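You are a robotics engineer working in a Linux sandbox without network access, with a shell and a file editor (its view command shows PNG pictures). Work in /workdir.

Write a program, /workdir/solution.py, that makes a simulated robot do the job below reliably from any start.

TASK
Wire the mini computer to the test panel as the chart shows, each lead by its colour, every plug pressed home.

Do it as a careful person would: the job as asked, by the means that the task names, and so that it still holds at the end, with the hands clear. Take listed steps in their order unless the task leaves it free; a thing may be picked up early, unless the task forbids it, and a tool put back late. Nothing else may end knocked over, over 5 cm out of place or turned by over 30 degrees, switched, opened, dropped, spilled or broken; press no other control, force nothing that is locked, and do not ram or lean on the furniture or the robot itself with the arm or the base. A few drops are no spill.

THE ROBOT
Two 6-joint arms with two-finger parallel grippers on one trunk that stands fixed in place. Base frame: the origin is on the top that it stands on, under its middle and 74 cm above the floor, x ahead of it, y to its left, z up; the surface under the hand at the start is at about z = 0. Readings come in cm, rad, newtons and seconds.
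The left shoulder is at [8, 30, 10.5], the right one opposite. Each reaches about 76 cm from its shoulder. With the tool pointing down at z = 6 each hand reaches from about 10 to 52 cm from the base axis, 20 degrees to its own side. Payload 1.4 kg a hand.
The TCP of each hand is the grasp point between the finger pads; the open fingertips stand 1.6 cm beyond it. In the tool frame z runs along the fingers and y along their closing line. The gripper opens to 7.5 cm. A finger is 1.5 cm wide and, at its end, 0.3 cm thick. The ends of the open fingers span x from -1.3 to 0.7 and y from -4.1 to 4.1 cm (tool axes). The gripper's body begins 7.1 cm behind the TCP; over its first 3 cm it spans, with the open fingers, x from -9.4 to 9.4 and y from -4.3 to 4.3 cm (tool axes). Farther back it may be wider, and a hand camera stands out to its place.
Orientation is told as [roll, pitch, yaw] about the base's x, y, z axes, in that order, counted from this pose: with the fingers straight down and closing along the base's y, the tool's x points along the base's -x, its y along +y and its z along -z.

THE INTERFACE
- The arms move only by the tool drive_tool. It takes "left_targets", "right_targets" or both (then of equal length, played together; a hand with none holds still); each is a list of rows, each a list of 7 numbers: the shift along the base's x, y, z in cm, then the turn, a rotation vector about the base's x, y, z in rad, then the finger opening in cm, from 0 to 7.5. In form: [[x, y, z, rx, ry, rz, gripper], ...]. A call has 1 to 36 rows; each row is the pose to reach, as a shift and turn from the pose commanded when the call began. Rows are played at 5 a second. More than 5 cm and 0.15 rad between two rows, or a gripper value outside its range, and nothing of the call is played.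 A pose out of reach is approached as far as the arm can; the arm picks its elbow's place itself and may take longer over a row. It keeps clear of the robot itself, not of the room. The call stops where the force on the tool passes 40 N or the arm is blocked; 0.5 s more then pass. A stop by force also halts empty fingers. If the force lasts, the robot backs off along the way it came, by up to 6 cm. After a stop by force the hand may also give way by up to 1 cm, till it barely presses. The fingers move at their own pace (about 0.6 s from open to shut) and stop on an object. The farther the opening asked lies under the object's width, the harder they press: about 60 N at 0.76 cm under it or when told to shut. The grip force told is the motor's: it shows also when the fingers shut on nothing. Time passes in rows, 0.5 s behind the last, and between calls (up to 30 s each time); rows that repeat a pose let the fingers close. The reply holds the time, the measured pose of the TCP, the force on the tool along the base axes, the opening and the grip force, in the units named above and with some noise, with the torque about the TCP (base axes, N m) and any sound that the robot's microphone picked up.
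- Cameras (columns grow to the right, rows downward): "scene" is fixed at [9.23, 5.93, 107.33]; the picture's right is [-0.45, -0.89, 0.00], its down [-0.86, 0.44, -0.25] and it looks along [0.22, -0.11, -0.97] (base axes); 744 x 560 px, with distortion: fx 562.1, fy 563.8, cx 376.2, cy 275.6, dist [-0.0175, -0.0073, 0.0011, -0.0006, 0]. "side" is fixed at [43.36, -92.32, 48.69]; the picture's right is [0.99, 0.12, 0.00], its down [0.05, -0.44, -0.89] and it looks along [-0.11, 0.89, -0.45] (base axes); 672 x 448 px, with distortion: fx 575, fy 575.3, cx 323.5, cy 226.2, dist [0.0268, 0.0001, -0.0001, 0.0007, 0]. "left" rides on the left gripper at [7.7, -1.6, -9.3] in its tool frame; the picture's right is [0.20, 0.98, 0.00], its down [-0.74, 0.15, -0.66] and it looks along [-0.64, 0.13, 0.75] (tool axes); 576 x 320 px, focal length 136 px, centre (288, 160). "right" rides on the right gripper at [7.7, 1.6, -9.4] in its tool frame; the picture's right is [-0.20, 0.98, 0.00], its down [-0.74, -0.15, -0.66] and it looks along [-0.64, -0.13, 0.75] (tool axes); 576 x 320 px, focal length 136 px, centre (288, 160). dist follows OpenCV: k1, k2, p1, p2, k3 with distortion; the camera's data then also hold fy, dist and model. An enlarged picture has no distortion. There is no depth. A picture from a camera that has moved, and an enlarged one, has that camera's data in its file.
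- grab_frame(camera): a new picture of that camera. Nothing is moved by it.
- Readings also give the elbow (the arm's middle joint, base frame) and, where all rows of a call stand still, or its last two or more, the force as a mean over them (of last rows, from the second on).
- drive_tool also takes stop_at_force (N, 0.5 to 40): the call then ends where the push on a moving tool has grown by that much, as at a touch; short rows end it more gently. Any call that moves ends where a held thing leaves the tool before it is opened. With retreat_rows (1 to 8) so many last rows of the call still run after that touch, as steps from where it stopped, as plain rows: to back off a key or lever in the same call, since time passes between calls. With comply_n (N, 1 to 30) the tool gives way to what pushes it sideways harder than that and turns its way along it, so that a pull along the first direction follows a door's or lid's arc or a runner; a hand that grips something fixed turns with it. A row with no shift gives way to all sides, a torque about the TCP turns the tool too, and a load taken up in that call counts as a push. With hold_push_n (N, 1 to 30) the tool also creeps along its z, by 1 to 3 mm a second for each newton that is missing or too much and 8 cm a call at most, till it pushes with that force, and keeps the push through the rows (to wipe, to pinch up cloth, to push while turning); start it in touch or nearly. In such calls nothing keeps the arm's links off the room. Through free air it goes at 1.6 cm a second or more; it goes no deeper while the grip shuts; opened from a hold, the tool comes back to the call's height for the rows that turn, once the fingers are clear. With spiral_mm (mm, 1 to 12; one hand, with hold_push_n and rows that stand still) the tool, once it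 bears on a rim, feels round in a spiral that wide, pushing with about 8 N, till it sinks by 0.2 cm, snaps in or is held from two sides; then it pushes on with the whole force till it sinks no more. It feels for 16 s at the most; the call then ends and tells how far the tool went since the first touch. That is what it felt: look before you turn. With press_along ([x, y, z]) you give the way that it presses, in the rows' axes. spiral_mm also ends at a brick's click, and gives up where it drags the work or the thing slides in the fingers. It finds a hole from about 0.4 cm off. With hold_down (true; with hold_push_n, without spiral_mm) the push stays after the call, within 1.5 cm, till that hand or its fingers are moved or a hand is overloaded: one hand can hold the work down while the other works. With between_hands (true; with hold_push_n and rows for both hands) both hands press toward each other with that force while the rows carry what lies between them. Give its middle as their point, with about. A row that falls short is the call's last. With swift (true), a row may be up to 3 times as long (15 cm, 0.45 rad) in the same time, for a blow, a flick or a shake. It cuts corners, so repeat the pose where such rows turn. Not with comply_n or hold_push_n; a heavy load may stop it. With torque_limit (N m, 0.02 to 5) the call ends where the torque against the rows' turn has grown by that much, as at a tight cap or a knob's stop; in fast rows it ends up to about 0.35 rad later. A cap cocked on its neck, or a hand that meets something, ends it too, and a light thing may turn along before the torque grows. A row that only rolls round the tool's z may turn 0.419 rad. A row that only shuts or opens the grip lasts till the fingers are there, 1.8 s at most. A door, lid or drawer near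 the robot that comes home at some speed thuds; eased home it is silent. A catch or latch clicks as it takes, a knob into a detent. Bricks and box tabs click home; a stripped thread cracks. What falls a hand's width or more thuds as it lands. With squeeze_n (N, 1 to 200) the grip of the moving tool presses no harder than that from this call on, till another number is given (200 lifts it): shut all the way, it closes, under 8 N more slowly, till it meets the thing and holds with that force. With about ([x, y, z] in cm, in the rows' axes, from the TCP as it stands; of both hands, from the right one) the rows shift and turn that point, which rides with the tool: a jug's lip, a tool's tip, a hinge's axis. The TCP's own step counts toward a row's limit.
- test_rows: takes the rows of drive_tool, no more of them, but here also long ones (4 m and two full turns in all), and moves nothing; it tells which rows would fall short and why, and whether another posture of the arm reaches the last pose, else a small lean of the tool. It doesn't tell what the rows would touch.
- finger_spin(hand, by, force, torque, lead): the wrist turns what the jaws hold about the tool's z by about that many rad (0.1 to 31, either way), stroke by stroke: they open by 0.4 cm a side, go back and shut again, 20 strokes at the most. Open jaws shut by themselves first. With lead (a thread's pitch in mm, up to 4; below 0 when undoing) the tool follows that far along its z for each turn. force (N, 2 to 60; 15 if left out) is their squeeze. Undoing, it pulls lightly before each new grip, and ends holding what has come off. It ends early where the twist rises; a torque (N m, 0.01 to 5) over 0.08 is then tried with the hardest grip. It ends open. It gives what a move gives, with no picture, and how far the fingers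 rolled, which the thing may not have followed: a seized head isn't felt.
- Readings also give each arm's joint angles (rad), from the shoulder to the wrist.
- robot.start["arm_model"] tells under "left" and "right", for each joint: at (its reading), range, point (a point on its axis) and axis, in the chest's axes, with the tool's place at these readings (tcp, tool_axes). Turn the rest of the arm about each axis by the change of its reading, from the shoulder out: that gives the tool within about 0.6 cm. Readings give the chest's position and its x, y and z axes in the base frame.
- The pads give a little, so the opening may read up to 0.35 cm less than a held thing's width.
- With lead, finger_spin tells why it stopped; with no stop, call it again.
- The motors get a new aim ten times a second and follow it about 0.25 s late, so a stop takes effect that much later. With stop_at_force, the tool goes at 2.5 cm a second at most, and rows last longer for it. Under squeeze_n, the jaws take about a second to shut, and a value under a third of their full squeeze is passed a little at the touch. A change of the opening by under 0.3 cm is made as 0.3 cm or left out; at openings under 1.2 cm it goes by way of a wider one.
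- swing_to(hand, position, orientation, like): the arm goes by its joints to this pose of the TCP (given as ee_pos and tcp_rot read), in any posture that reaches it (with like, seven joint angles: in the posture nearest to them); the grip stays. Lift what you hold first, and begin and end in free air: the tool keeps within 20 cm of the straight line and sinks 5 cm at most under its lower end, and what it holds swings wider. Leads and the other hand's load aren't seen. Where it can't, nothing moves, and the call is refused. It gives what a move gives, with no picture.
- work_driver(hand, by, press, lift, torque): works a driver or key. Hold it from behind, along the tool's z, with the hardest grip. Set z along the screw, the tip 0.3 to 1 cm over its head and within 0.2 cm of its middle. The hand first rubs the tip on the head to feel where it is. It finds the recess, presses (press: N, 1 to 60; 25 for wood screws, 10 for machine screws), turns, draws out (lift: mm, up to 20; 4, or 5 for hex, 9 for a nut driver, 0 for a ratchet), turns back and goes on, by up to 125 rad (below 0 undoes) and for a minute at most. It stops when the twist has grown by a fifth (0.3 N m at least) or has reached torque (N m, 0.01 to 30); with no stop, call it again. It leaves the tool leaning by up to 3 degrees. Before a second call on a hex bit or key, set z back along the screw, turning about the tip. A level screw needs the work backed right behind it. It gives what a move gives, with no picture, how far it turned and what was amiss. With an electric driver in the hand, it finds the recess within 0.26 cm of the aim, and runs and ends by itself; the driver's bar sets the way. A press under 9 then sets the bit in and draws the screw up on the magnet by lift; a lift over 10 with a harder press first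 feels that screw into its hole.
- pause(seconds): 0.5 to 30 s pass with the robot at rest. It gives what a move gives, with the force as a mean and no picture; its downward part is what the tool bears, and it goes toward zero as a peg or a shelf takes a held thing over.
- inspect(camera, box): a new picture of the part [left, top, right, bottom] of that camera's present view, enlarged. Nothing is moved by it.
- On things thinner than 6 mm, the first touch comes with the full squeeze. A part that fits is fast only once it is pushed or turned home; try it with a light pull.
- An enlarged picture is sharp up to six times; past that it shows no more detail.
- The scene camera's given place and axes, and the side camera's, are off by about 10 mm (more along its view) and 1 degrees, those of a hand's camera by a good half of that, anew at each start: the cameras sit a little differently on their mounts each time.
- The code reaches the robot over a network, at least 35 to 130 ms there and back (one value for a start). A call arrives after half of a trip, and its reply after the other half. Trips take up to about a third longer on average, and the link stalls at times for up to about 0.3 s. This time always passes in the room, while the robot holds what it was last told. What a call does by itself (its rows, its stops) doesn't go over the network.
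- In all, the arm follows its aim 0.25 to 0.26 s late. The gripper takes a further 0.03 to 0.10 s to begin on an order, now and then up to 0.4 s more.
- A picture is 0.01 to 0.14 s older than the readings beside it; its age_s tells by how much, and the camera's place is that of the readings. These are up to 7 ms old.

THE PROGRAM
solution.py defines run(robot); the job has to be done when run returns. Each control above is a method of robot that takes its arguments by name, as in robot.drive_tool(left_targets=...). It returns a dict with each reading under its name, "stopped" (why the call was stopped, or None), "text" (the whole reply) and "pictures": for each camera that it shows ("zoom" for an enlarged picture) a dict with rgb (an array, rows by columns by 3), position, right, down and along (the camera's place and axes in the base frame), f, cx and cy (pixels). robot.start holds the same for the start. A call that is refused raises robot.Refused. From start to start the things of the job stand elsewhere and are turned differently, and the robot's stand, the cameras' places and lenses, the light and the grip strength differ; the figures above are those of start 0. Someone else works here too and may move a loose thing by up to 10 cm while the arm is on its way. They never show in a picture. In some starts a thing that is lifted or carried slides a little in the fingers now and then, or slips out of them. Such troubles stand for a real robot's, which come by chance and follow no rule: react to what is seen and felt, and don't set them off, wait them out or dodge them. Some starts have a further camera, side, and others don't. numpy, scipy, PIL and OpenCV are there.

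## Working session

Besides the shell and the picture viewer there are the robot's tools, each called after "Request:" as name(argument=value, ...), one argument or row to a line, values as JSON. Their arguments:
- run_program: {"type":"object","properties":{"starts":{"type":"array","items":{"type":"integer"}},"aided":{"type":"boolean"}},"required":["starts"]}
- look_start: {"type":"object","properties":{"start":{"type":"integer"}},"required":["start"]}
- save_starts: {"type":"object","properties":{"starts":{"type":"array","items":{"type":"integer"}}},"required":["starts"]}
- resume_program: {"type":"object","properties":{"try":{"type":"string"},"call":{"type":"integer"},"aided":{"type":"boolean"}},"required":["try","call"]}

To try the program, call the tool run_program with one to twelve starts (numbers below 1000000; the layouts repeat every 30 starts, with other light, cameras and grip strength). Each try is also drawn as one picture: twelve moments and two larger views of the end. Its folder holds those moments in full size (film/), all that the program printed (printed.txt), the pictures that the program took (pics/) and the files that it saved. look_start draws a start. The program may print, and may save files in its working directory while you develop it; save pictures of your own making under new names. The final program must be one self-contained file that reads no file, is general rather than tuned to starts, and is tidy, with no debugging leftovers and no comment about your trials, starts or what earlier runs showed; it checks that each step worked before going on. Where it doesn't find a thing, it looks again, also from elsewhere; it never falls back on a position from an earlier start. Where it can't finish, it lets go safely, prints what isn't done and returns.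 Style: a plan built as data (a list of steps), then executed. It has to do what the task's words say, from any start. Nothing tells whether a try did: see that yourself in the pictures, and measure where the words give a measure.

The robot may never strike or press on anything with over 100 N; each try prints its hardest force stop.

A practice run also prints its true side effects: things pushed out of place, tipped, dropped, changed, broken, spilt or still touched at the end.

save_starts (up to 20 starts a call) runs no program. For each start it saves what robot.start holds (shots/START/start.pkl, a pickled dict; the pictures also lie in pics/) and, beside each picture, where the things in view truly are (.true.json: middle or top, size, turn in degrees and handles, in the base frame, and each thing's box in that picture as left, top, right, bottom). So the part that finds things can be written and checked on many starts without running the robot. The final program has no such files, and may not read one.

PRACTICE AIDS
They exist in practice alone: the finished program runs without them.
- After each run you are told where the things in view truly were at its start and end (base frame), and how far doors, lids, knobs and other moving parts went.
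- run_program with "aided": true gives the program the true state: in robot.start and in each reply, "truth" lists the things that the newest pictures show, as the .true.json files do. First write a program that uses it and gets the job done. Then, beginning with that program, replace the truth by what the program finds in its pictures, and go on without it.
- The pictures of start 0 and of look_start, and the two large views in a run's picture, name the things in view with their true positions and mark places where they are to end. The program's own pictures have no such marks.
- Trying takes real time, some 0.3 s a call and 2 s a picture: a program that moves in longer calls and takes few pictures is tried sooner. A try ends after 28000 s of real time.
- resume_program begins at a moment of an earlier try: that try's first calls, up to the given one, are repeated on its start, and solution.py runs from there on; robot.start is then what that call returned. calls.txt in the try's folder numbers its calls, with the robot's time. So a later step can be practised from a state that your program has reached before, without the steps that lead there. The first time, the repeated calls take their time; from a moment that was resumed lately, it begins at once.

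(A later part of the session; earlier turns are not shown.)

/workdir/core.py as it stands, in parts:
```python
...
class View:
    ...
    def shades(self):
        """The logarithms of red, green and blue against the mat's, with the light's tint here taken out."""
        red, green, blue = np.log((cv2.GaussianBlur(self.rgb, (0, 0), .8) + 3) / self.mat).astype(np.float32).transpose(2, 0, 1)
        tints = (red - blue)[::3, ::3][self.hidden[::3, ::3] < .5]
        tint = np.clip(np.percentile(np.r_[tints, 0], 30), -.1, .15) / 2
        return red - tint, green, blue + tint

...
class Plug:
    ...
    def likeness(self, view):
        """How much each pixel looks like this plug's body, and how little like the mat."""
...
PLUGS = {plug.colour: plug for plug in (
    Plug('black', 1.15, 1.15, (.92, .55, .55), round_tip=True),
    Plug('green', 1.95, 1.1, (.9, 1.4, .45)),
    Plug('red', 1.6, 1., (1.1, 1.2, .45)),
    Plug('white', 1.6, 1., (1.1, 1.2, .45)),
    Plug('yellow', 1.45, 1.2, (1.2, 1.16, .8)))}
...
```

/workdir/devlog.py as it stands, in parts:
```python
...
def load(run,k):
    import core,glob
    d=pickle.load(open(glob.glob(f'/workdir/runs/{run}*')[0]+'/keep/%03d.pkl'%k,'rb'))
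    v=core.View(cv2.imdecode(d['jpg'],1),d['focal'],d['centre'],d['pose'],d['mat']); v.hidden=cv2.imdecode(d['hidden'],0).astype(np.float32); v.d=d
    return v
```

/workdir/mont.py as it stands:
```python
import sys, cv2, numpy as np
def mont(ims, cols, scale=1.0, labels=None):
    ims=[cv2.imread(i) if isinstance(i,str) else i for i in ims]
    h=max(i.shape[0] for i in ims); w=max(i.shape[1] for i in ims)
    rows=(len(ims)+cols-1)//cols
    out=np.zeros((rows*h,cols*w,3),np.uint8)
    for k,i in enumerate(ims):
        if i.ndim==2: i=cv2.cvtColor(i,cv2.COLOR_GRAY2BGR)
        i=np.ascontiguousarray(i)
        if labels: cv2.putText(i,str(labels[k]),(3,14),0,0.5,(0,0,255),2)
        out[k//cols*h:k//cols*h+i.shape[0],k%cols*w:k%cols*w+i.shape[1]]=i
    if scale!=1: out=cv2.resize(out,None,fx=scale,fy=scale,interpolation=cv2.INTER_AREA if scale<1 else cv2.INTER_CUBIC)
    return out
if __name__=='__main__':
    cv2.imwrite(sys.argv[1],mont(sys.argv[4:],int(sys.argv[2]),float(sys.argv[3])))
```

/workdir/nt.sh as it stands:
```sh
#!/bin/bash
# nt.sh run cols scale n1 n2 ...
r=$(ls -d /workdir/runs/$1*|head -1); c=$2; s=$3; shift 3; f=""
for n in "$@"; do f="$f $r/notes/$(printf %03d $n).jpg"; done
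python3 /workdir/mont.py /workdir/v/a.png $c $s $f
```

```bash
cd /workdir && grep -nE " (45[89]|46[0-5])\.[0-9]" runs/020*/calls.txt | cut -c1-400 | head -20; python3 - <<'E'
import devlog
for k in(75,76):
    v=devlog.load('020',k); print({a:b for a,b in v.d['reply'].items() if not a.startswith('left')})
E
./nt.sh 020 3 1 16 17 18 21 52 53 54 56 2
```

```text
281:281 458.4 s drive_tool
282:282 458.5 s inspect
283:283 460.1 s drive_tool
284:284 460.1 s inspect
285:285 461.0 s drive_tool
286:286 462.5 s drive_tool
287:287 464.1 s drive_tool
288:288 465.1 s drive_tool
{'stopped': None, 'text': "t: 458.4\nleft_ee_pos: [26.53, 32.01, 12.97]\nleft_tcp_rot: [0.009, -0.012, 0.016]\nleft_force: [-0.1, 0.1, 0.1]\nleft_torque: [0.02, 0.04, -0.02]\nleft_finger_gap: 2.89\nleft_gripper_force: 0.1\nleft_joint angles: [-0.079, -0.096, 0.0, 1.895, 1.328, 1.578, -0.063]\nleft_elbow: [5.49, 29.99, 36.8]\nright_ee_pos: [17.15, -20.56, 6.81]\nright_tcp_rot: [0.007, 0.222, 1.335]\nright_force: [0.5, -0.1, 1.5]\nright_torque: [0.0, 0.07, -0.04]\nright_finger_gap: 1.85\nright_gripper_force: 0.1\nright_joint angles: [0.918, -0.115, 0.0, 2.224, 1.237, 1.655, -0.408]\nright_elbow: [5.42, -30.8, 36.7]\nright joints allow a turn about the tool's z of: [2.793, -1.745]\nchest position: [0.01, 0.01, 10.51]\nchest axes: [[1.0, 0.0, 0.0], [0.0, 1.0, 0.0], [0.0, 0.0, 1.0]]\nstops so far: 6", 't': 458.4, 'right_ee_pos': [17.15, -20.56, 6.81], 'right_tcp_rot': [0.007, 0.222, 1.335], 'right_force': [0.5, -0.1, 1.5], 'right_torque': [0.0, 0.07, -0.04], 'right_finger_gap': 1.85, 'right_gripper_force': 0.1, 'right_joint angles': [0.918, -0.115, 0.0, 2.224, 1.237, 1.655, -0.408], 'right_elbow': [5.42, -30.8, 36.7], "right joints allow a turn about the tool's z of": [2.793, -1.745], 'chest position': [0.01, 0.01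, 10.51], 'chest axes': [[1.0, 0.0, 0.0], [0.0, 1.0, 0.0], [0.0, 0.0, 1.0]], 'stops so far': 6}
{'stopped': None, 'text': "t: 460.1\nleft_ee_pos: [26.53, 32.02, 12.97]\nleft_tcp_rot: [0.009, -0.012, 0.016]\nleft_force: [0.1, -0.3, -0.1]\nleft_torque: [-0.02, 0.0, -0.05]\nleft_finger_gap: 2.89\nleft_gripper_force: 0.1\nleft_joint angles: [-0.079, -0.096, 0.0, 1.895, 1.328, 1.578, -0.063]\nleft_elbow: [5.49, 29.99, 36.8]\nright_ee_pos: [16.01, -21.0, 3.56]\nright_tcp_rot: [0.016, 0.246, 1.222]\nright_force: [0.8, 3.0, 0.4]\nright_torque: [-0.09, -0.03, 0.03]\nright_finger_gap: 1.85\nright_gripper_force: 0.0\nright_joint angles: [0.908, -0.063, 0.0, 2.328, 1.117, 1.632, -0.305]\nright_elbow: [6.21, -29.71, 36.9]\nright hand out of reach, approached as far as the arm can: row 5 (row 5: the arm would meet the robot's body; short by 0.6 cm and 0.052 rad)\nright joints allow a turn about the tool's z of: [0.0, -1.745]\nchest position: [0.01, 0.01, 10.51]\nchest axes: [[1.0, 0.0, 0.0], [0.0, 1.0, 0.0], [0.0, 0.0, 1.0]]\nstops so far: 6", 't': 460.1, 'right_ee_pos': [16.01, -21.0, 3.56], 'right_tcp_rot': [0.016, 0.246, 1.222], 'right_force': [0.8, 3.0, 0.4], 'right_torque': [-0.09, -0.03, 0.03], 'right_finger_gap': 1.85, 'right_gripper_force': 0.0, 'right_joint angles': [0.908, -0.063, 0.0, 2.328, 1.117, 1.632, -0.305], 'right_elbow': [6.21, -29.71, 36.9], 'right hand out of reach, approached as far as the arm can': "row 5 (row 5: the arm would meet the robot's body; short by 0.6 cm and 0.052 rad)", "right joints allow a turn about the tool's z of": [0.0, -1.745], 'chest position': [0.01, 0.01, 10.51], 'chest axes': [[1.0, 0.0, 0.0], [0.0, 1.0, 0.0], [0.0, 0.0, 1.0]], 'stops so far': 6}
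```

View /workdir/v/a.png

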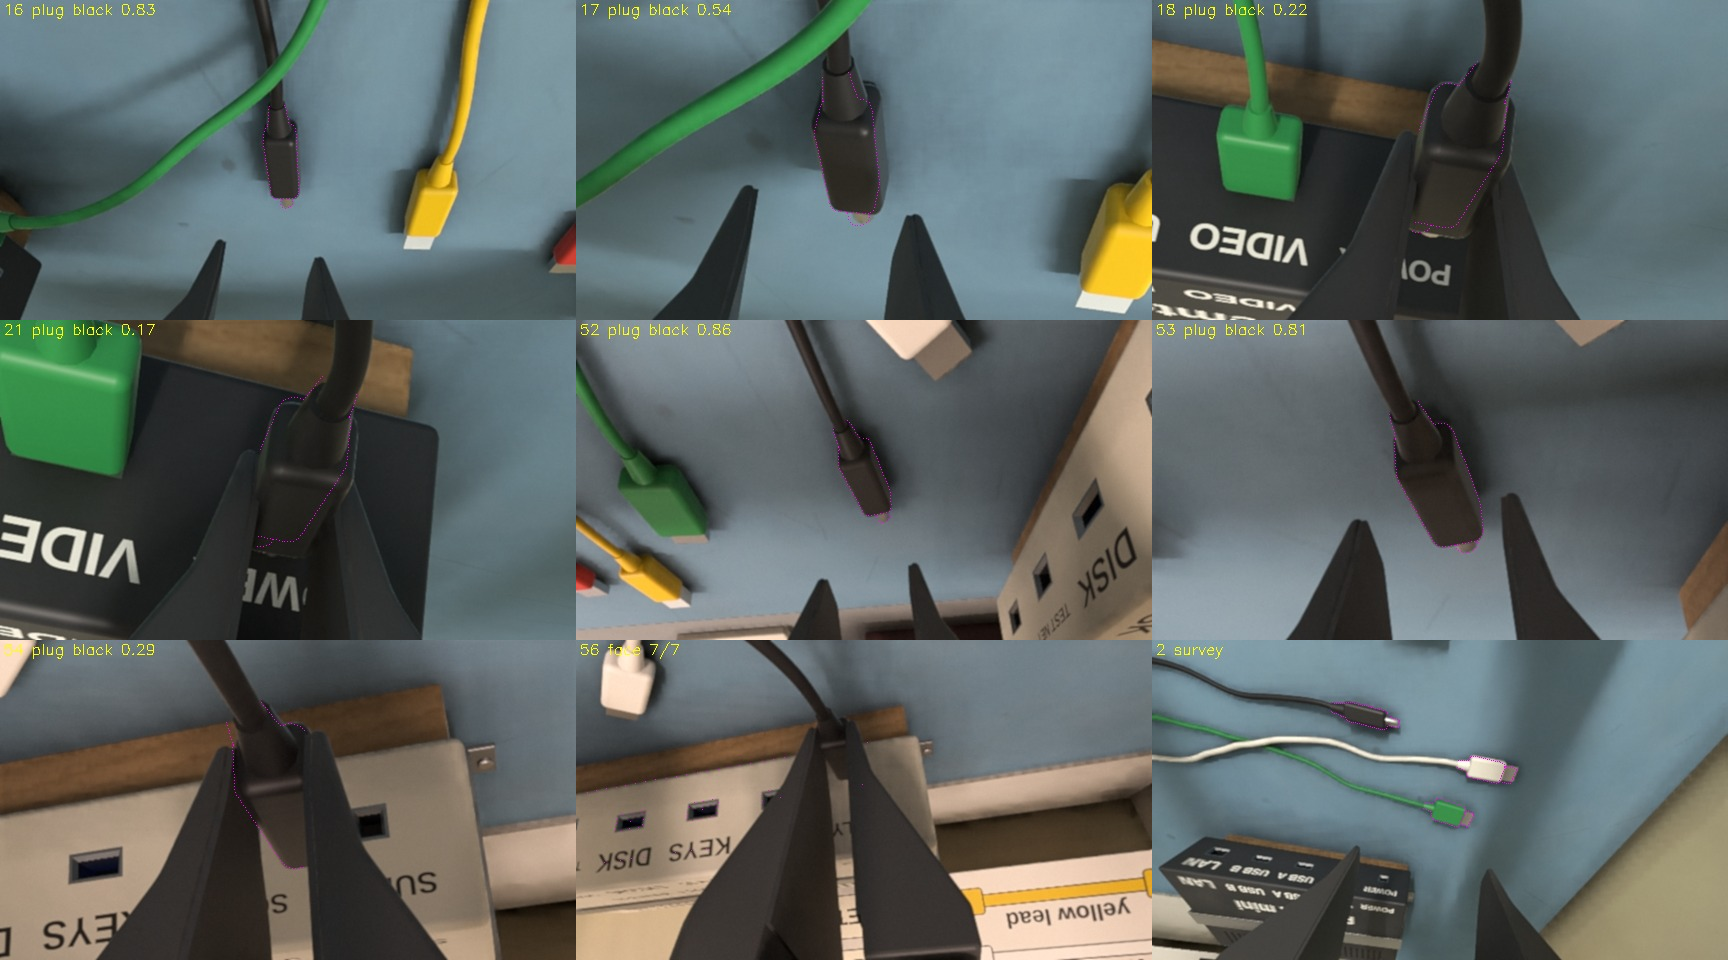

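```bash
cd /workdir && cat > lk.py <<'E'
import sys,devlog,numpy as np,cv2
from core import *
from mont import mont
ims=[]
for a in sys.argv[2:]:
    r,k=a.split(':'); V=devlog.load(r,int(k)); re,g,b=V.shades(); c=(slice(0,320),slice(140,440))
    cm=lambda a:cv2.applyColorMap(np.clip(a*255,0,255).astype(np.uint8),cv2.COLORMAP_TURBO)[c]
    ims+=[(255*(V.rgb[...,::-1]/255)**.6).astype(np.uint8)[c],cm((re-b+.2)/.8),cm(PLUGS[sys.argv[1]].likeness(V)[0])]
cv2.imwrite('v/a.png',mont(ims,6,1))
E
python3 lk.py black 020:20 020:21 020:22 020:55 020:56 020:25
```

```text
(no output)
```

View /workdir/v/a.png

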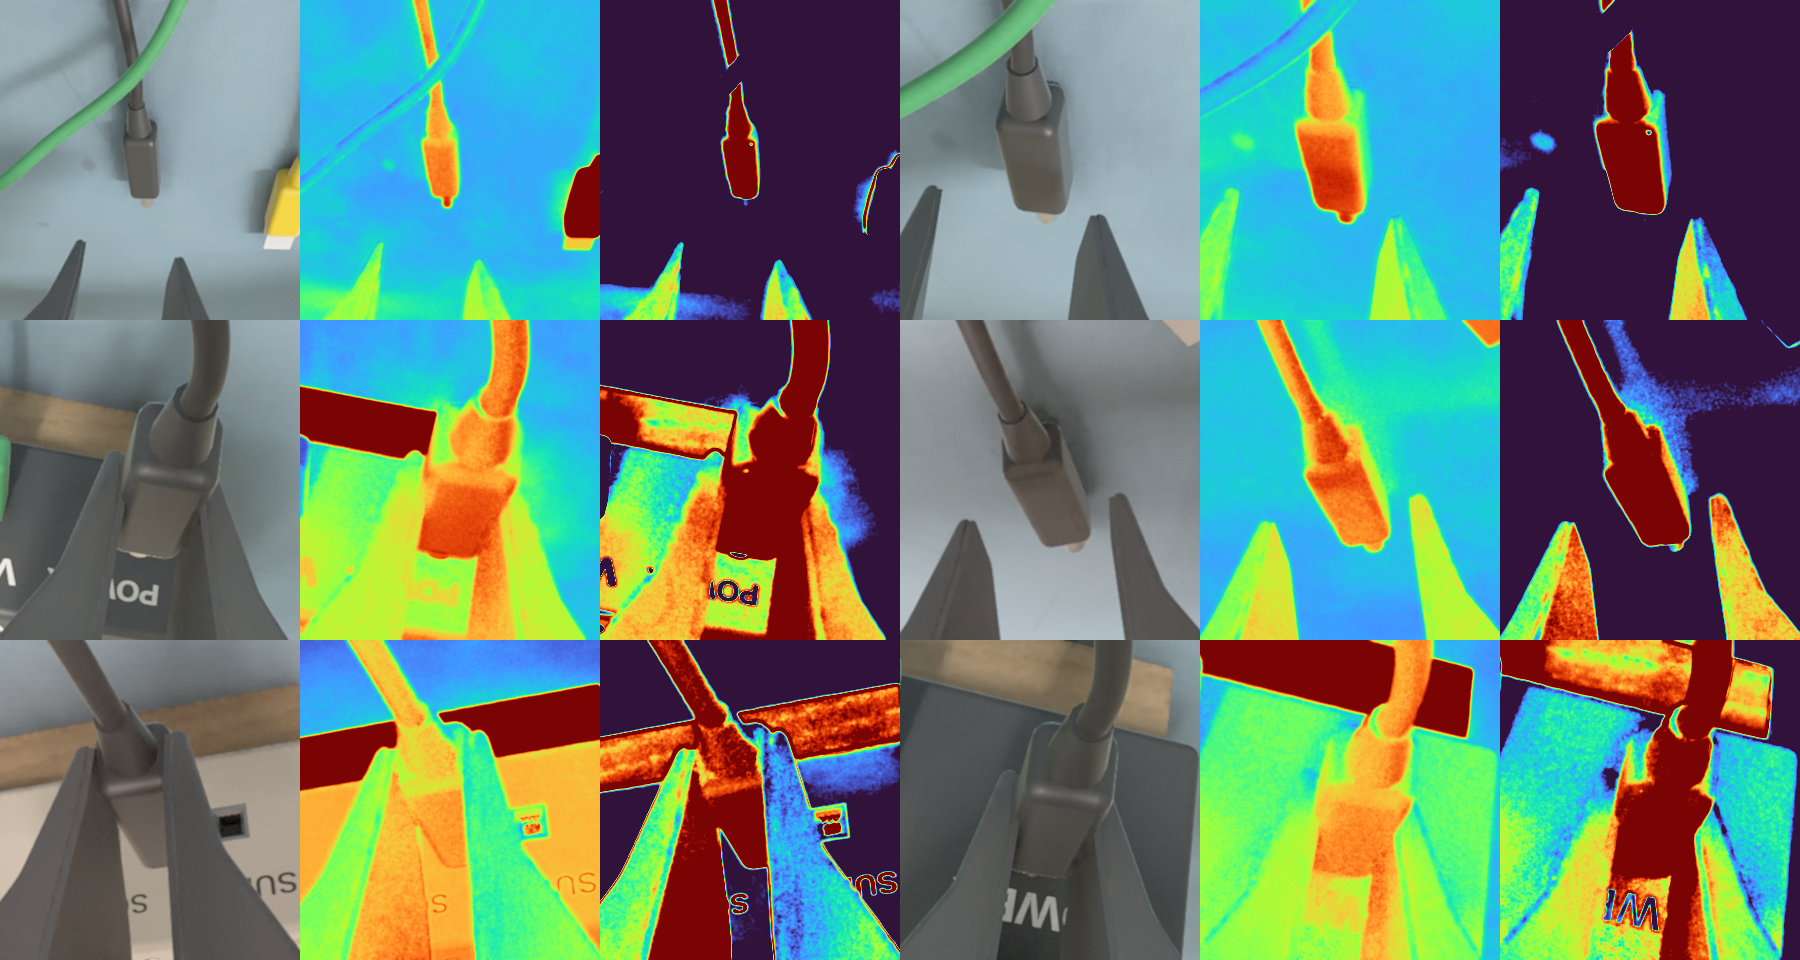

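```bash
cd /workdir && awk '/BEGIN left white/,/BEGIN left black/' runs/020*/out.txt | grep -v note| cut -c1-200 | head -64
```

```text
BEGIN left white 41.3
  play left 17 t 47.4 at [28.76 29.39  6.6 ] err [-0.14 -0.42  0.4  -1.25  0.11 -0.74] F [0.8, -0.1, 0.9] gap 2.92  
lying 0.834 [29.16 30.96  0.65] [ 1.59 -0.63 93.29]
  play left 13 t 50.8 at [29.25 29.79  3.64] err [-0.06  0.   -0.1   0.    0.2  -0.32] F [0.0, -0.2, -0.4] gap 2.92  
lying 0.701 [29.1  30.88  0.6 ] [ 1.94 -1.45 93.06]
  play left 12 t 54.0 at [29.13 29.66  1.79] err [-0.12 -0.02 -0.05  0.11  0.19 -0.11] F [0.3, 0.5, -1.0] gap 2.92  
  play left 4 t 55.6 at [29.15 29.67  1.79] err [-0.1  -0.01 -0.05  0.11  0.19 -0.11] F [-0.5, -0.4, -0.4] gap 1.48  
grip -0.12 [-0.01  0.    0.02  0.   -0.11  0.  ]
skew 0
  play left 5 t 57.2 at [29.27 29.67  7.16] err [-0.17 -0.02 -0.68  0.21  0.69 -0.12] F [-0.6, 0.3, -2.6] gap 1.48  
  play left 16 t 61.0 at [29.94 12.12  7.48] err [-0.06  0.55 -0.41  1.38  0.72  1.09] F [0.6, -1.4, 0.0] gap 1.48  
held 0.697 [ 0.12  0.02 -0.1   0.4  -0.46  0.57]
  play left 3 t 62.2 at [33.67 12.2   5.3 ] err [-0.72  0.54 -0.25  1.29  0.58  0.59] F [-2.5, 2.4, -1.7] gap 1.48  
sight 9
  play left 12 t 65.4 at [35.93 11.49  5.51] err [-0.18  0.19 -0.23  0.53  0.31 -0.05] F [-0.9, 0.2, -0.9] gap 1.48  
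sight 12
tip [-0.97  0.16 -0.15  0.33  0.22  0.02]
  play left 11 t 68.4 at [36.04 11.29  5.65] err [-0.17  0.14 -0.25  0.47  0.37 -0.1 ] F [-0.5, 0.1, -1.2] gap 1.48  
tip [-0.84  0.   -0.07  0.05  0.15 -0.  ]
  play left 11 t 71.2 at [36.87 11.25  5.68] err [-0.26  0.08 -0.27  0.4   0.54 -0.32] F [1.5, -0.5, 0.2] gap 1.48  
tip [-0.01 -0.07 -0.05 -0.05  0.2  -0.23]
  play left 11 t 74.0 at [36.9  11.23  5.67] err [-0.13  0.12 -0.24  0.44  0.33 -0.04] F [0.3, 1.3, -1.5] gap 1.48  
  play left 1 t 74.8 at [36.88 11.21  5.67] err [-0.18  0.12 -0.23  0.45  0.33 -0.16] F [-1.5, -1.1, -1.9] gap 1.48  
tip [-0.   -0.11 -0.06 -0.05  0.2  -0.23]
  play left 20 t 79.4 at [37.75 11.11  5.59] err [ 0.71  0.04 -0.31  0.09 -1.2   0.29] F [2.8, -0.6, -3.0] gap 1.48 snap 
  play left 1 t 80.1 at [37.78 11.13  5.59] err [-0.13  0.15 -0.24  0.55  0.22 -0.04] F [-0.2, 1.0, -1.6] gap 1.48  
tip [ 0.93 -0.18 -0.04 -0.32 -1.44  0.24]
tip [ 0.93 -0.18 -0.04 -0.32 -1.44  0.24]
  play left 4 t 81.7 at [37.83 11.18  5.59] err [-0.08  0.2  -0.24  0.45  0.22  0.02] F [-0.5, 0.4, -0.3] gap 2.89  
  play left 5 t 83.3 at [35.87 11.17 10.83] err [-0.04  0.19 -1.    0.34  1.02 -0.27] F [0.0, 0.8, -1.5] gap 2.89  
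DONE white USB B
BEGIN left green 83.3
  play left 16 t 87.1 at [33.42 27.12  6.79] err [-0.02 -0.39  0.59 -0.78 -0.26 -0.79] F [-0.2, -0.8, 0.8] gap 3.26  
lying 0.86 [33.78 28.66  0.77] [-0.51  0.47 86.24]
  play left 13 t 90.5 at [33.83 27.47  3.9 ] err [-0.07  0.03 -0.1   0.12  0.1  -0.17] F [-0.3, 0.8, -1.1] gap 3.26  
lying 0.762 [33.77 28.68  0.58] [ 1.14 -1.06 86.16]
  play left 13 t 93.9 at [33.74 27.45  1.72] err [-0.09  0.01 -0.1  -0.15  0.28 -0.15] F [-0.4, -0.4, 0.1] gap 3.26  
  play left 4 t 95.4 at [33.76 27.45  1.73] err [-0.07  0.01 -0.09 -0.1   0.17 -0.2 ] F [-1.1, 0.1, 0.4] gap 1.89  
grip -0.06 [-0.04  0.    0.01  0.    0.25  0.  ]
skew 0
  play left 5 t 97.0 at [33.71 27.49  7.03] err [-0.21  0.05 -0.79  0.16  1.22 -0.16] F [0.7, -0.4, -2.5] gap 1.89  
  play left 16 t 100.8 at [30.18 19.47  8.18] err [0.13 0.29 0.08 0.62 0.26 1.28] F [2.9, -0.5, 1.2] gap 1.89  
held 0.852 [-0.02  0.01  0.    0.77 -0.52  0.55]
  play left 3 t 102.0 at [33.74 19.62  5.22] err [-0.83  0.34 -0.46  0.93  0.87  0.34] F [-2.4, 0.2, -1.8] gap 1.89  
sight 10
  play left 12 t 105.4 at [36.28 19.29  5.36] err [-0.14  0.06 -0.23  0.25  0.38 -0.2 ] F [0.3, -0.6, 0.4] gap 1.89  
sight 8
tip [-0.85  0.08 -0.03 -0.08  0.36  0.13]
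  play left 11 t 108.4 at [36.87 19.36  5.28] err [-0.43  0.18 -0.36  0.47  1.16 -0.01] F [-0.6, 0.7, -0.3] gap 1.89  
tip [-0.22  0.14 -0.21  0.24  0.85  0.15]
  play left 11 t 111.1 at [36.2  19.22  5.38] err [-0.19  0.06 -0.25  0.17  0.42 -0.16] F [1.4, -0.5, -0.1] gap 1.89  
sight 7
tip [-0.91 -0.06  0.01 -0.09  0.1  -0.02]
  play left 11 t 114.1 at [36.9  19.28  5.48] err [-0.45  0.07 -0.18  0.3   1.02 -0.28] F [-0.1, 0.1, -0.4] gap 1.89  
tip [-0.19  0.02  0.02  0.12  0.63 -0.13]
  play left 11 t 116.9 at [36.92 19.26  5.48] err [-0.15  0.04 -0.23  0.29  0.27 -0.23] F [-1.0, 1.1, -0.6] gap 1.89  
  play left 1 t 117.6 at [36.9  19.25  5.48] err [-0.19  0.05 -0.23  0.19  0.5  -0.11] F [-0.9, 0.6, -0.8] gap 1.89  
tip [-0.19 -0.01  0.02  0.22  0.63 -0.13]
  play left 20 t 120.6 at [37.94 19.26  5.55] err [ 0.87  0.07 -0.16 -0.   -1.72  0.48] F [1.1, -1.2, -3.7] gap 1.89 snap stopped in row 13 (left hand): the arm was blocked; the commanded pose is now 
  play left 1 t 121.4 at [37.82 19.24  5.42] err [-0.29  0.03 -0.37  0.19  0.79 -0.28] F [-1.4, -0.6, -1.8] gap 1.89  
tip [ 0.76 -0.    0.06  0.   -1.07  0.43]
tip [ 0.76 -0.    0.06  0.   -1.07  0.43]
  play left 4 t 123.0 at [37.83 19.24  5.43] err [-0.28  0.03 -0.36  0.19  0.73 -0.28] F [-1.6, 0.2, -0.3] gap 3.29  
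  play left 5 t 124.5 at [36.51 19.3  11.15] err [ 0.4   0.09 -0.64 -0.26 -0.08  0.22] F [0.9, 0.8, -2.2] gap 3.29  
```

```bash
cd /workdir; ls; wc -l src/*.py; cat src/a_geometry.py src/b_view.py
```

```text
__pycache__
an1.py
build.py
core.py
dbundle.py
dev.py
devlog.py
dmodel.py
face_left.pkl
face_right.pkl
final.py
fing.pkl
fmodel.py
lay.py
ld.py
lg.sh
lk.py
mont.py
nt.sh
pics
pmodel.py
pmodel2.py
reach.py
runs
shots
solution.py
src
src_v1
start0
t1.py
t2.py
t3.py
t4.py
v
vis.py
   84 src/a_geometry.py
  179 src/b_view.py
  172 src/c_plug.py
  190 src/d_face.py
  160 src/e_arm.py
  343 src/f_hand.py
   79 src/g_job.py
 1207 total
"""Wires the mini computer to the test panel, guided by the two hand cameras.

Lengths are in cm and angles in rad; a pose is a 4 x 4 matrix. The arms' readings are too rough for a
socket, so a plug, its socket and the fingers are always measured against each other in one camera.
"""
import itertools

import cv2
import numpy as np
from scipy.spatial.transform import Rotation


# ---------------------------------------------------------------- geometry

def turn(vector):
    return Rotation.from_rotvec(vector).as_matrix()


def frame(place=(0, 0, 0), axes=None):
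    pose = np.eye(4)
    pose[:3, 3] = place
    if axes is not None:
        pose[:3, :3] = axes
    return pose


def inverse(pose):
    return frame(-pose[:3, :3].T @ pose[:3, 3], pose[:3, :3].T)


def apply(pose, points):
    return np.asarray(points) @ pose[:3, :3].T + pose[:3, 3]


def twist(six):
    return frame(six[:3], turn(six[3:6]))


def untwist(pose):
    return np.r_[pose[:3, 3], Rotation.from_matrix(pose[:3, :3]).as_rotvec()]


def difference(goal, pose):
    """Shift and turn, in the outer axes, that take pose to goal."""
    return np.r_[goal[:3, 3] - pose[:3, 3], Rotation.from_matrix(goal[:3, :3] @ pose[:3, :3].T).as_rotvec()]


def unit(vectors):
    return vectors / np.maximum(np.linalg.norm(vectors, axis=-1, keepdims=True), 1e-9)


def squared_up(columns):
    u, _, v = np.linalg.svd(np.array(columns, float).T)
    return u @ v


def level(place, yaw):
    return frame(place, turn([0, 0, yaw]))


def heading(pose):
    return np.arctan2(pose[1, 0], pose[0, 0])


def tool_axes(roll, pitch, yaw):
    return Rotation.from_euler('xyz', [roll, pitch, yaw]).as_matrix() @ np.diag([-1., 1, -1])


def solve(residual, prior, rounds=6):
    """Robust least squares round zero; prior holds each unknown's expected size."""
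    prior = np.asarray(prior, float)
    x = np.zeros(len(prior))
    for i in range(rounds):
        r = residual(x)
        slope = np.stack([(residual(x + step) - r) / 1e-4 for step in np.eye(len(x)) * 1e-4], 1)
        weight = 1 / (1 + (r / (6 if i < 2 else 2)) ** 2)
        normal = slope.T @ (slope * weight[:, None]) + np.diag(prior ** -2)
        x = x - np.linalg.solve(normal, slope.T @ (weight * r) + x / prior ** 2)
    return x, residual(x), np.linalg.inv(normal)


def peak(before, top, after):
    """Where a parabola through three neighbours has its top, from the middle one."""
    return np.clip(.5 * (before - after) / (before - 2 * top + after - 1e-9), -1, 1)


# ---------------------------------------------------------------- pictures and silhouettes

class View:
    """A picture, its camera's pose and the pixels that the fingers hide."""

    def __init__(self, rgb, focal, centre, pose, mat=None):
        self.rgb = np.asarray(rgb, np.float32)
        self.focal, self.centre, self.pose, self.mat = focal, np.asarray(centre, float), pose, mat
        self.height, self.width = self.rgb.shape[:2]
        self.hidden = np.zeros((self.height, self.width), np.float32)
        self.matrix = np.array([[focal, 0, centre[0]], [0, focal, centre[1]], [0, 0, 1]])

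    def project(self, points):
        return self.focal * points[..., :2] / np.maximum(points[..., 2:], .1) + self.centre

    def clear(self, pixels):
        within = ((pixels > 3) & (pixels < [self.width - 4, self.height - 4])).all(1)
        return within & (sample(self.hidden, pixels[None])[0] < .5)

    def read(self, image, points):
        """The values that an image like this view has at these points of the base frame."""
        pixels = self.project(apply(inverse(self.pose), points))
        return sample(image, pixels.reshape(-1, pixels.shape[-2], 2)).reshape(pixels.shape[:-1])

    def shades(self):
        """The logarithms of red, green and blue against the mat's, with the light's tint here taken out."""
        red, green, blue = np.log((cv2.GaussianBlur(self.rgb, (0, 0), .8) + 3) / self.mat).astype(np.float32).transpose(2, 0, 1)
        tints = (red - blue)[::3, ::3][self.hidden[::3, ::3] < .5]
        tint = np.clip(np.percentile(np.r_[tints, 0], 30), -.1, .15) / 2
        return red - tint, green, blue + tint

    def warp(self, homography, size):
        flags = cv2.INTER_LINEAR | cv2.WARP_INVERSE_MAP
        return (cv2.warpPerspective(self.rgb, homography, size, flags=flags, borderMode=cv2.BORDER_REPLICATE),
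                cv2.warpPerspective(self.hidden, homography, size, flags=flags, borderValue=1))

    def overhead(self, low, high, z, cell):
        """The same sight as a camera at this place would have that looks straight down on x, y = low..high."""
        place = self.pose[:3, 3]
        axes = np.diag([1., -1, -1])
        size = np.ceil((np.array(high) - low) / cell).astype(int)
        top = View(np.zeros((size[1], size[0], 3)), (place[2] - z) / cell,
                   [(place[0] - low[0]) / cell, (high[1] - place[1]) / cell], frame(place, axes), self.mat)
        homography = self.matrix @ self.pose[:3, :3].T @ axes @ np.linalg.inv(top.matrix)
        top.rgb, top.hidden = self.warp(homography, tuple(size))
        columns, rows = np.meshgrid(np.arange(size[0]), np.arange(size[1]))
        top.hidden[homography[2, 0] * columns + homography[2, 1] * rows + homography[2, 2] <= 0] = 1
        return top

    def hide(self, parts, margin):
        mask = np.zeros((self.height, self.width), np.uint8)
        for points in parts:
            cv2.fillConvexPoly(mask, np.round(hull(self, points)[1]).astype(np.int32), 1)
        self.hidden = np.maximum(self.hidden, cv2.dilate(mask, np.ones((2 * margin + 1,) * 2, np.uint8)))


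def sample(image, pixels):
    pixels = np.asarray(pixels, np.float32)
    return cv2.remap(image, pixels[..., 0], pixels[..., 1], cv2.INTER_LINEAR, borderMode=cv2.BORDER_REPLICATE)


def hull(view, points):
    pixels = view.project(points)
    corners = cv2.convexHull(pixels.astype(np.float32), returnPoints=False, clockwise=False)[:, 0]
    return corners, pixels[corners]


def inside(polygon, pixels, margin):
    along = unit(np.roll(polygon, -1, 0) - polygon)
    offset = pixels[:, None] - polygon[None]
    return (offset[..., 0] * along[:, 1] - offset[..., 1] * along[:, 0]).max(1) < margin


def outline(view, parts, pose, step, covers=None):
    """Visible points along the silhouette of convex parts: part, point on it, pixel, outward normal."""
    hulls = [hull(view, apply(pose, points)) for points in parts]
    found = []
    for i, (corners, polygon) in enumerate(hulls):
        edges = np.roll(polygon, -1, 0) - polygon
        lengths = np.linalg.norm(edges, axis=1)
        run = np.r_[0, np.cumsum(lengths)]
        stations = np.arange(min(step, run[-1]) / 2, min(run[-1], 6000), step)
        edge = np.searchsorted(run, stations, side='right') - 1
        share = (stations - run[edge]) / lengths[edge]
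        pixels = polygon[edge] + edges[edge] * share[:, None]
        normals = unit(edges[edge]) @ np.array([[0, -1], [1, 0]])
        first, second = corners[edge], np.roll(corners, -1)[edge]
        depth = apply(pose, parts[i])[:, 2]
        share = (share * depth[first] / (share * depth[first] + (1 - share) * depth[second]))[:, None]
        points = parts[i][first] * (1 - share) + parts[i][second] * share
        seen = view.clear(pixels)
        for j, (_, other) in enumerate(hulls):
            if j != i and (covers is None or j in covers[i]):
                seen &= ~inside(other, pixels + normals * 2.1, .9)
        found.append((np.full(seen.sum(), i), points[seen], pixels[seen], normals[seen]))
    return [np.concatenate(column) for column in zip(*found)]


def find_edges(view, like, pixels, normals, reach):
    """Moves each pixel along its normal to the edge where the likeness falls off; tells which found one."""
    if not len(pixels):
        return pixels, np.zeros(0, bool)
    steps = np.arange(-reach - 4, reach + 4.1, .5)
    beside = np.array([-1.5, 0, 1.5])[:, None] * (normals[:, ::-1] * [1, -1])[:, None, None]
    grid = (pixels[:, None, None] + steps[:, None, None] * normals[:, None, None] + beside).reshape(len(pixels), -1, 2)
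    colour = sample(view.rgb, grid).reshape(len(pixels), -1, 3, 3).mean(2)
    colour /= 2 * np.sqrt(colour.mean((1, 2), keepdims=True) + 3)
    own = sample(like, grid).reshape(len(pixels), -1, 3).mean(2)
    slope = np.linalg.norm(colour[:, 10:-6] + colour[:, 9:-7] - colour[:, 6:-10] - colour[:, 7:-9], axis=2)
    fall = (own[:, :-16] + own[:, 2:-14] + own[:, 4:-12] - own[:, 16:] - own[:, 14:-2] - own[:, 12:-4]) / 3
    steps, i = steps[8:-8], np.arange(len(pixels))
    rough = (np.sqrt(slope) * np.clip(fall, 0, None) * np.exp(-.5 * (steps / reach) ** 2)).argmax(1)
    j = (slope * (np.abs(np.arange(len(steps)) - rough[:, None]) <= 3)).argmax(1)
    found = (j > 0) & (j < len(steps) - 1) & (fall[i, j] > .2) & (slope[i, j] > .5)
    j = np.clip(j, 1, len(steps) - 2)
    offset = steps[j] + .5 * peak(slope[i, j - 1], slope[i, j], slope[i, j + 1])
    return pixels + normals * offset[:, None], found


def contrast(like, pixels, normals, span):
    if not len(pixels):
        return np.zeros(0)
    return (sample(like, (pixels - normals * span)[None]) - sample(like, (pixels + normals * span)[None]))[0]


# ---------------------------------------------------------------- the fingers

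# Sections through a finger in tool axes: z, front x, back x, inner y, outer y.
FINGER = [(1.6, -.61, .6, -.01, .29), (-1.06, -2.94, .59, .07, .77), (-3.7, -5.29, .61, .26, 1.86),
          (-5.3, -8., .65, .25, 2.5)]
PALM = np.array([[x, y, z] for x in (-9.4, 1.) for y in (-6.5, 6.5) for z in (-5.2, -9.)])
HEEL = np.array([.6, 0, 1.6])


def finger_parts(gap):
    parts = []
    for side in (1, -1):
        sections = [np.array([[front, inner, z], [back, inner, z], [back, outer, z], [front, (inner + outer) / 2, z]])
                    for z, front, back, inner, outer in FINGER]
        sections = [(points + [0, gap / 2, 0]) * [1, side, 1] for points in sections]
        parts += [np.r_[lower, upper] for lower, upper in zip(sections, sections[1:])]
    return parts


def mat_colour(view):
    pixels = cv2.GaussianBlur(view.rgb, (0, 0), .8)[::4, ::4].reshape(-1, 3) + 3
    blueness = (pixels[:, 2] - pixels[:, 0]) / pixels.sum(1)
    return np.median(pixels[blueness > np.percentile(blueness, 70)], 0)


def fit_fingers(shots, tool):
    """The tool's pose in its camera, from (view, finger gap) pairs over the mat, and the share of edges that agree."""
    likes = [np.clip(1.4 - 1.4 * cv2.GaussianBlur(view.rgb, (0, 0), .8)[..., 2] / view.mat[2], 0, 1)
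             for view, _ in shots]

    def edges(pose, step):
        for (view, gap), like in zip(shots, likes):
            _, points, pixels, normals = outline(view, finger_parts(gap), pose, step)
            low = points[:, 2] > -3.6
            yield view, like, points[low], pixels[low], normals[low]

    rough = list(edges(tool, 12))
    offsets = [(x, y, z) for x in np.arange(-1.8, 1.9, .2) for y in np.arange(-1.8, 1.9, .2) for z in (-1.2, -.6, 0, .6, 1.2)]
    x = np.zeros(6)
    x[:3] = max(offsets, key=lambda offset: sum(
        contrast(like, view.project(apply(tool, points) + offset), normals, view.focal / 80).mean()
        for view, like, points, _, normals in rough))
    for reach in (16, 10, 6, 4, 3, 2, 2):
        sights, total = [], 0
        for view, like, points, pixels, normals in edges(twist(x) @ tool, 6):
            seen, found = find_edges(view, like, pixels, normals, max(2, reach * view.focal / 800))
            sights.append((view, points[found], seen[found], normals[found]))
            total += len(found)
        x, misfit, _ = solve(lambda x: np.concatenate([
            ((view.project(apply(twist(x) @ tool, points)) - seen) * normals).sum(1)
            for view, points, seen, normals in sights]), [.6, .6, .6, .004, .004, .004])
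    return twist(x) @ tool, (np.abs(misfit) < 1).sum() / max(total, 1)
```

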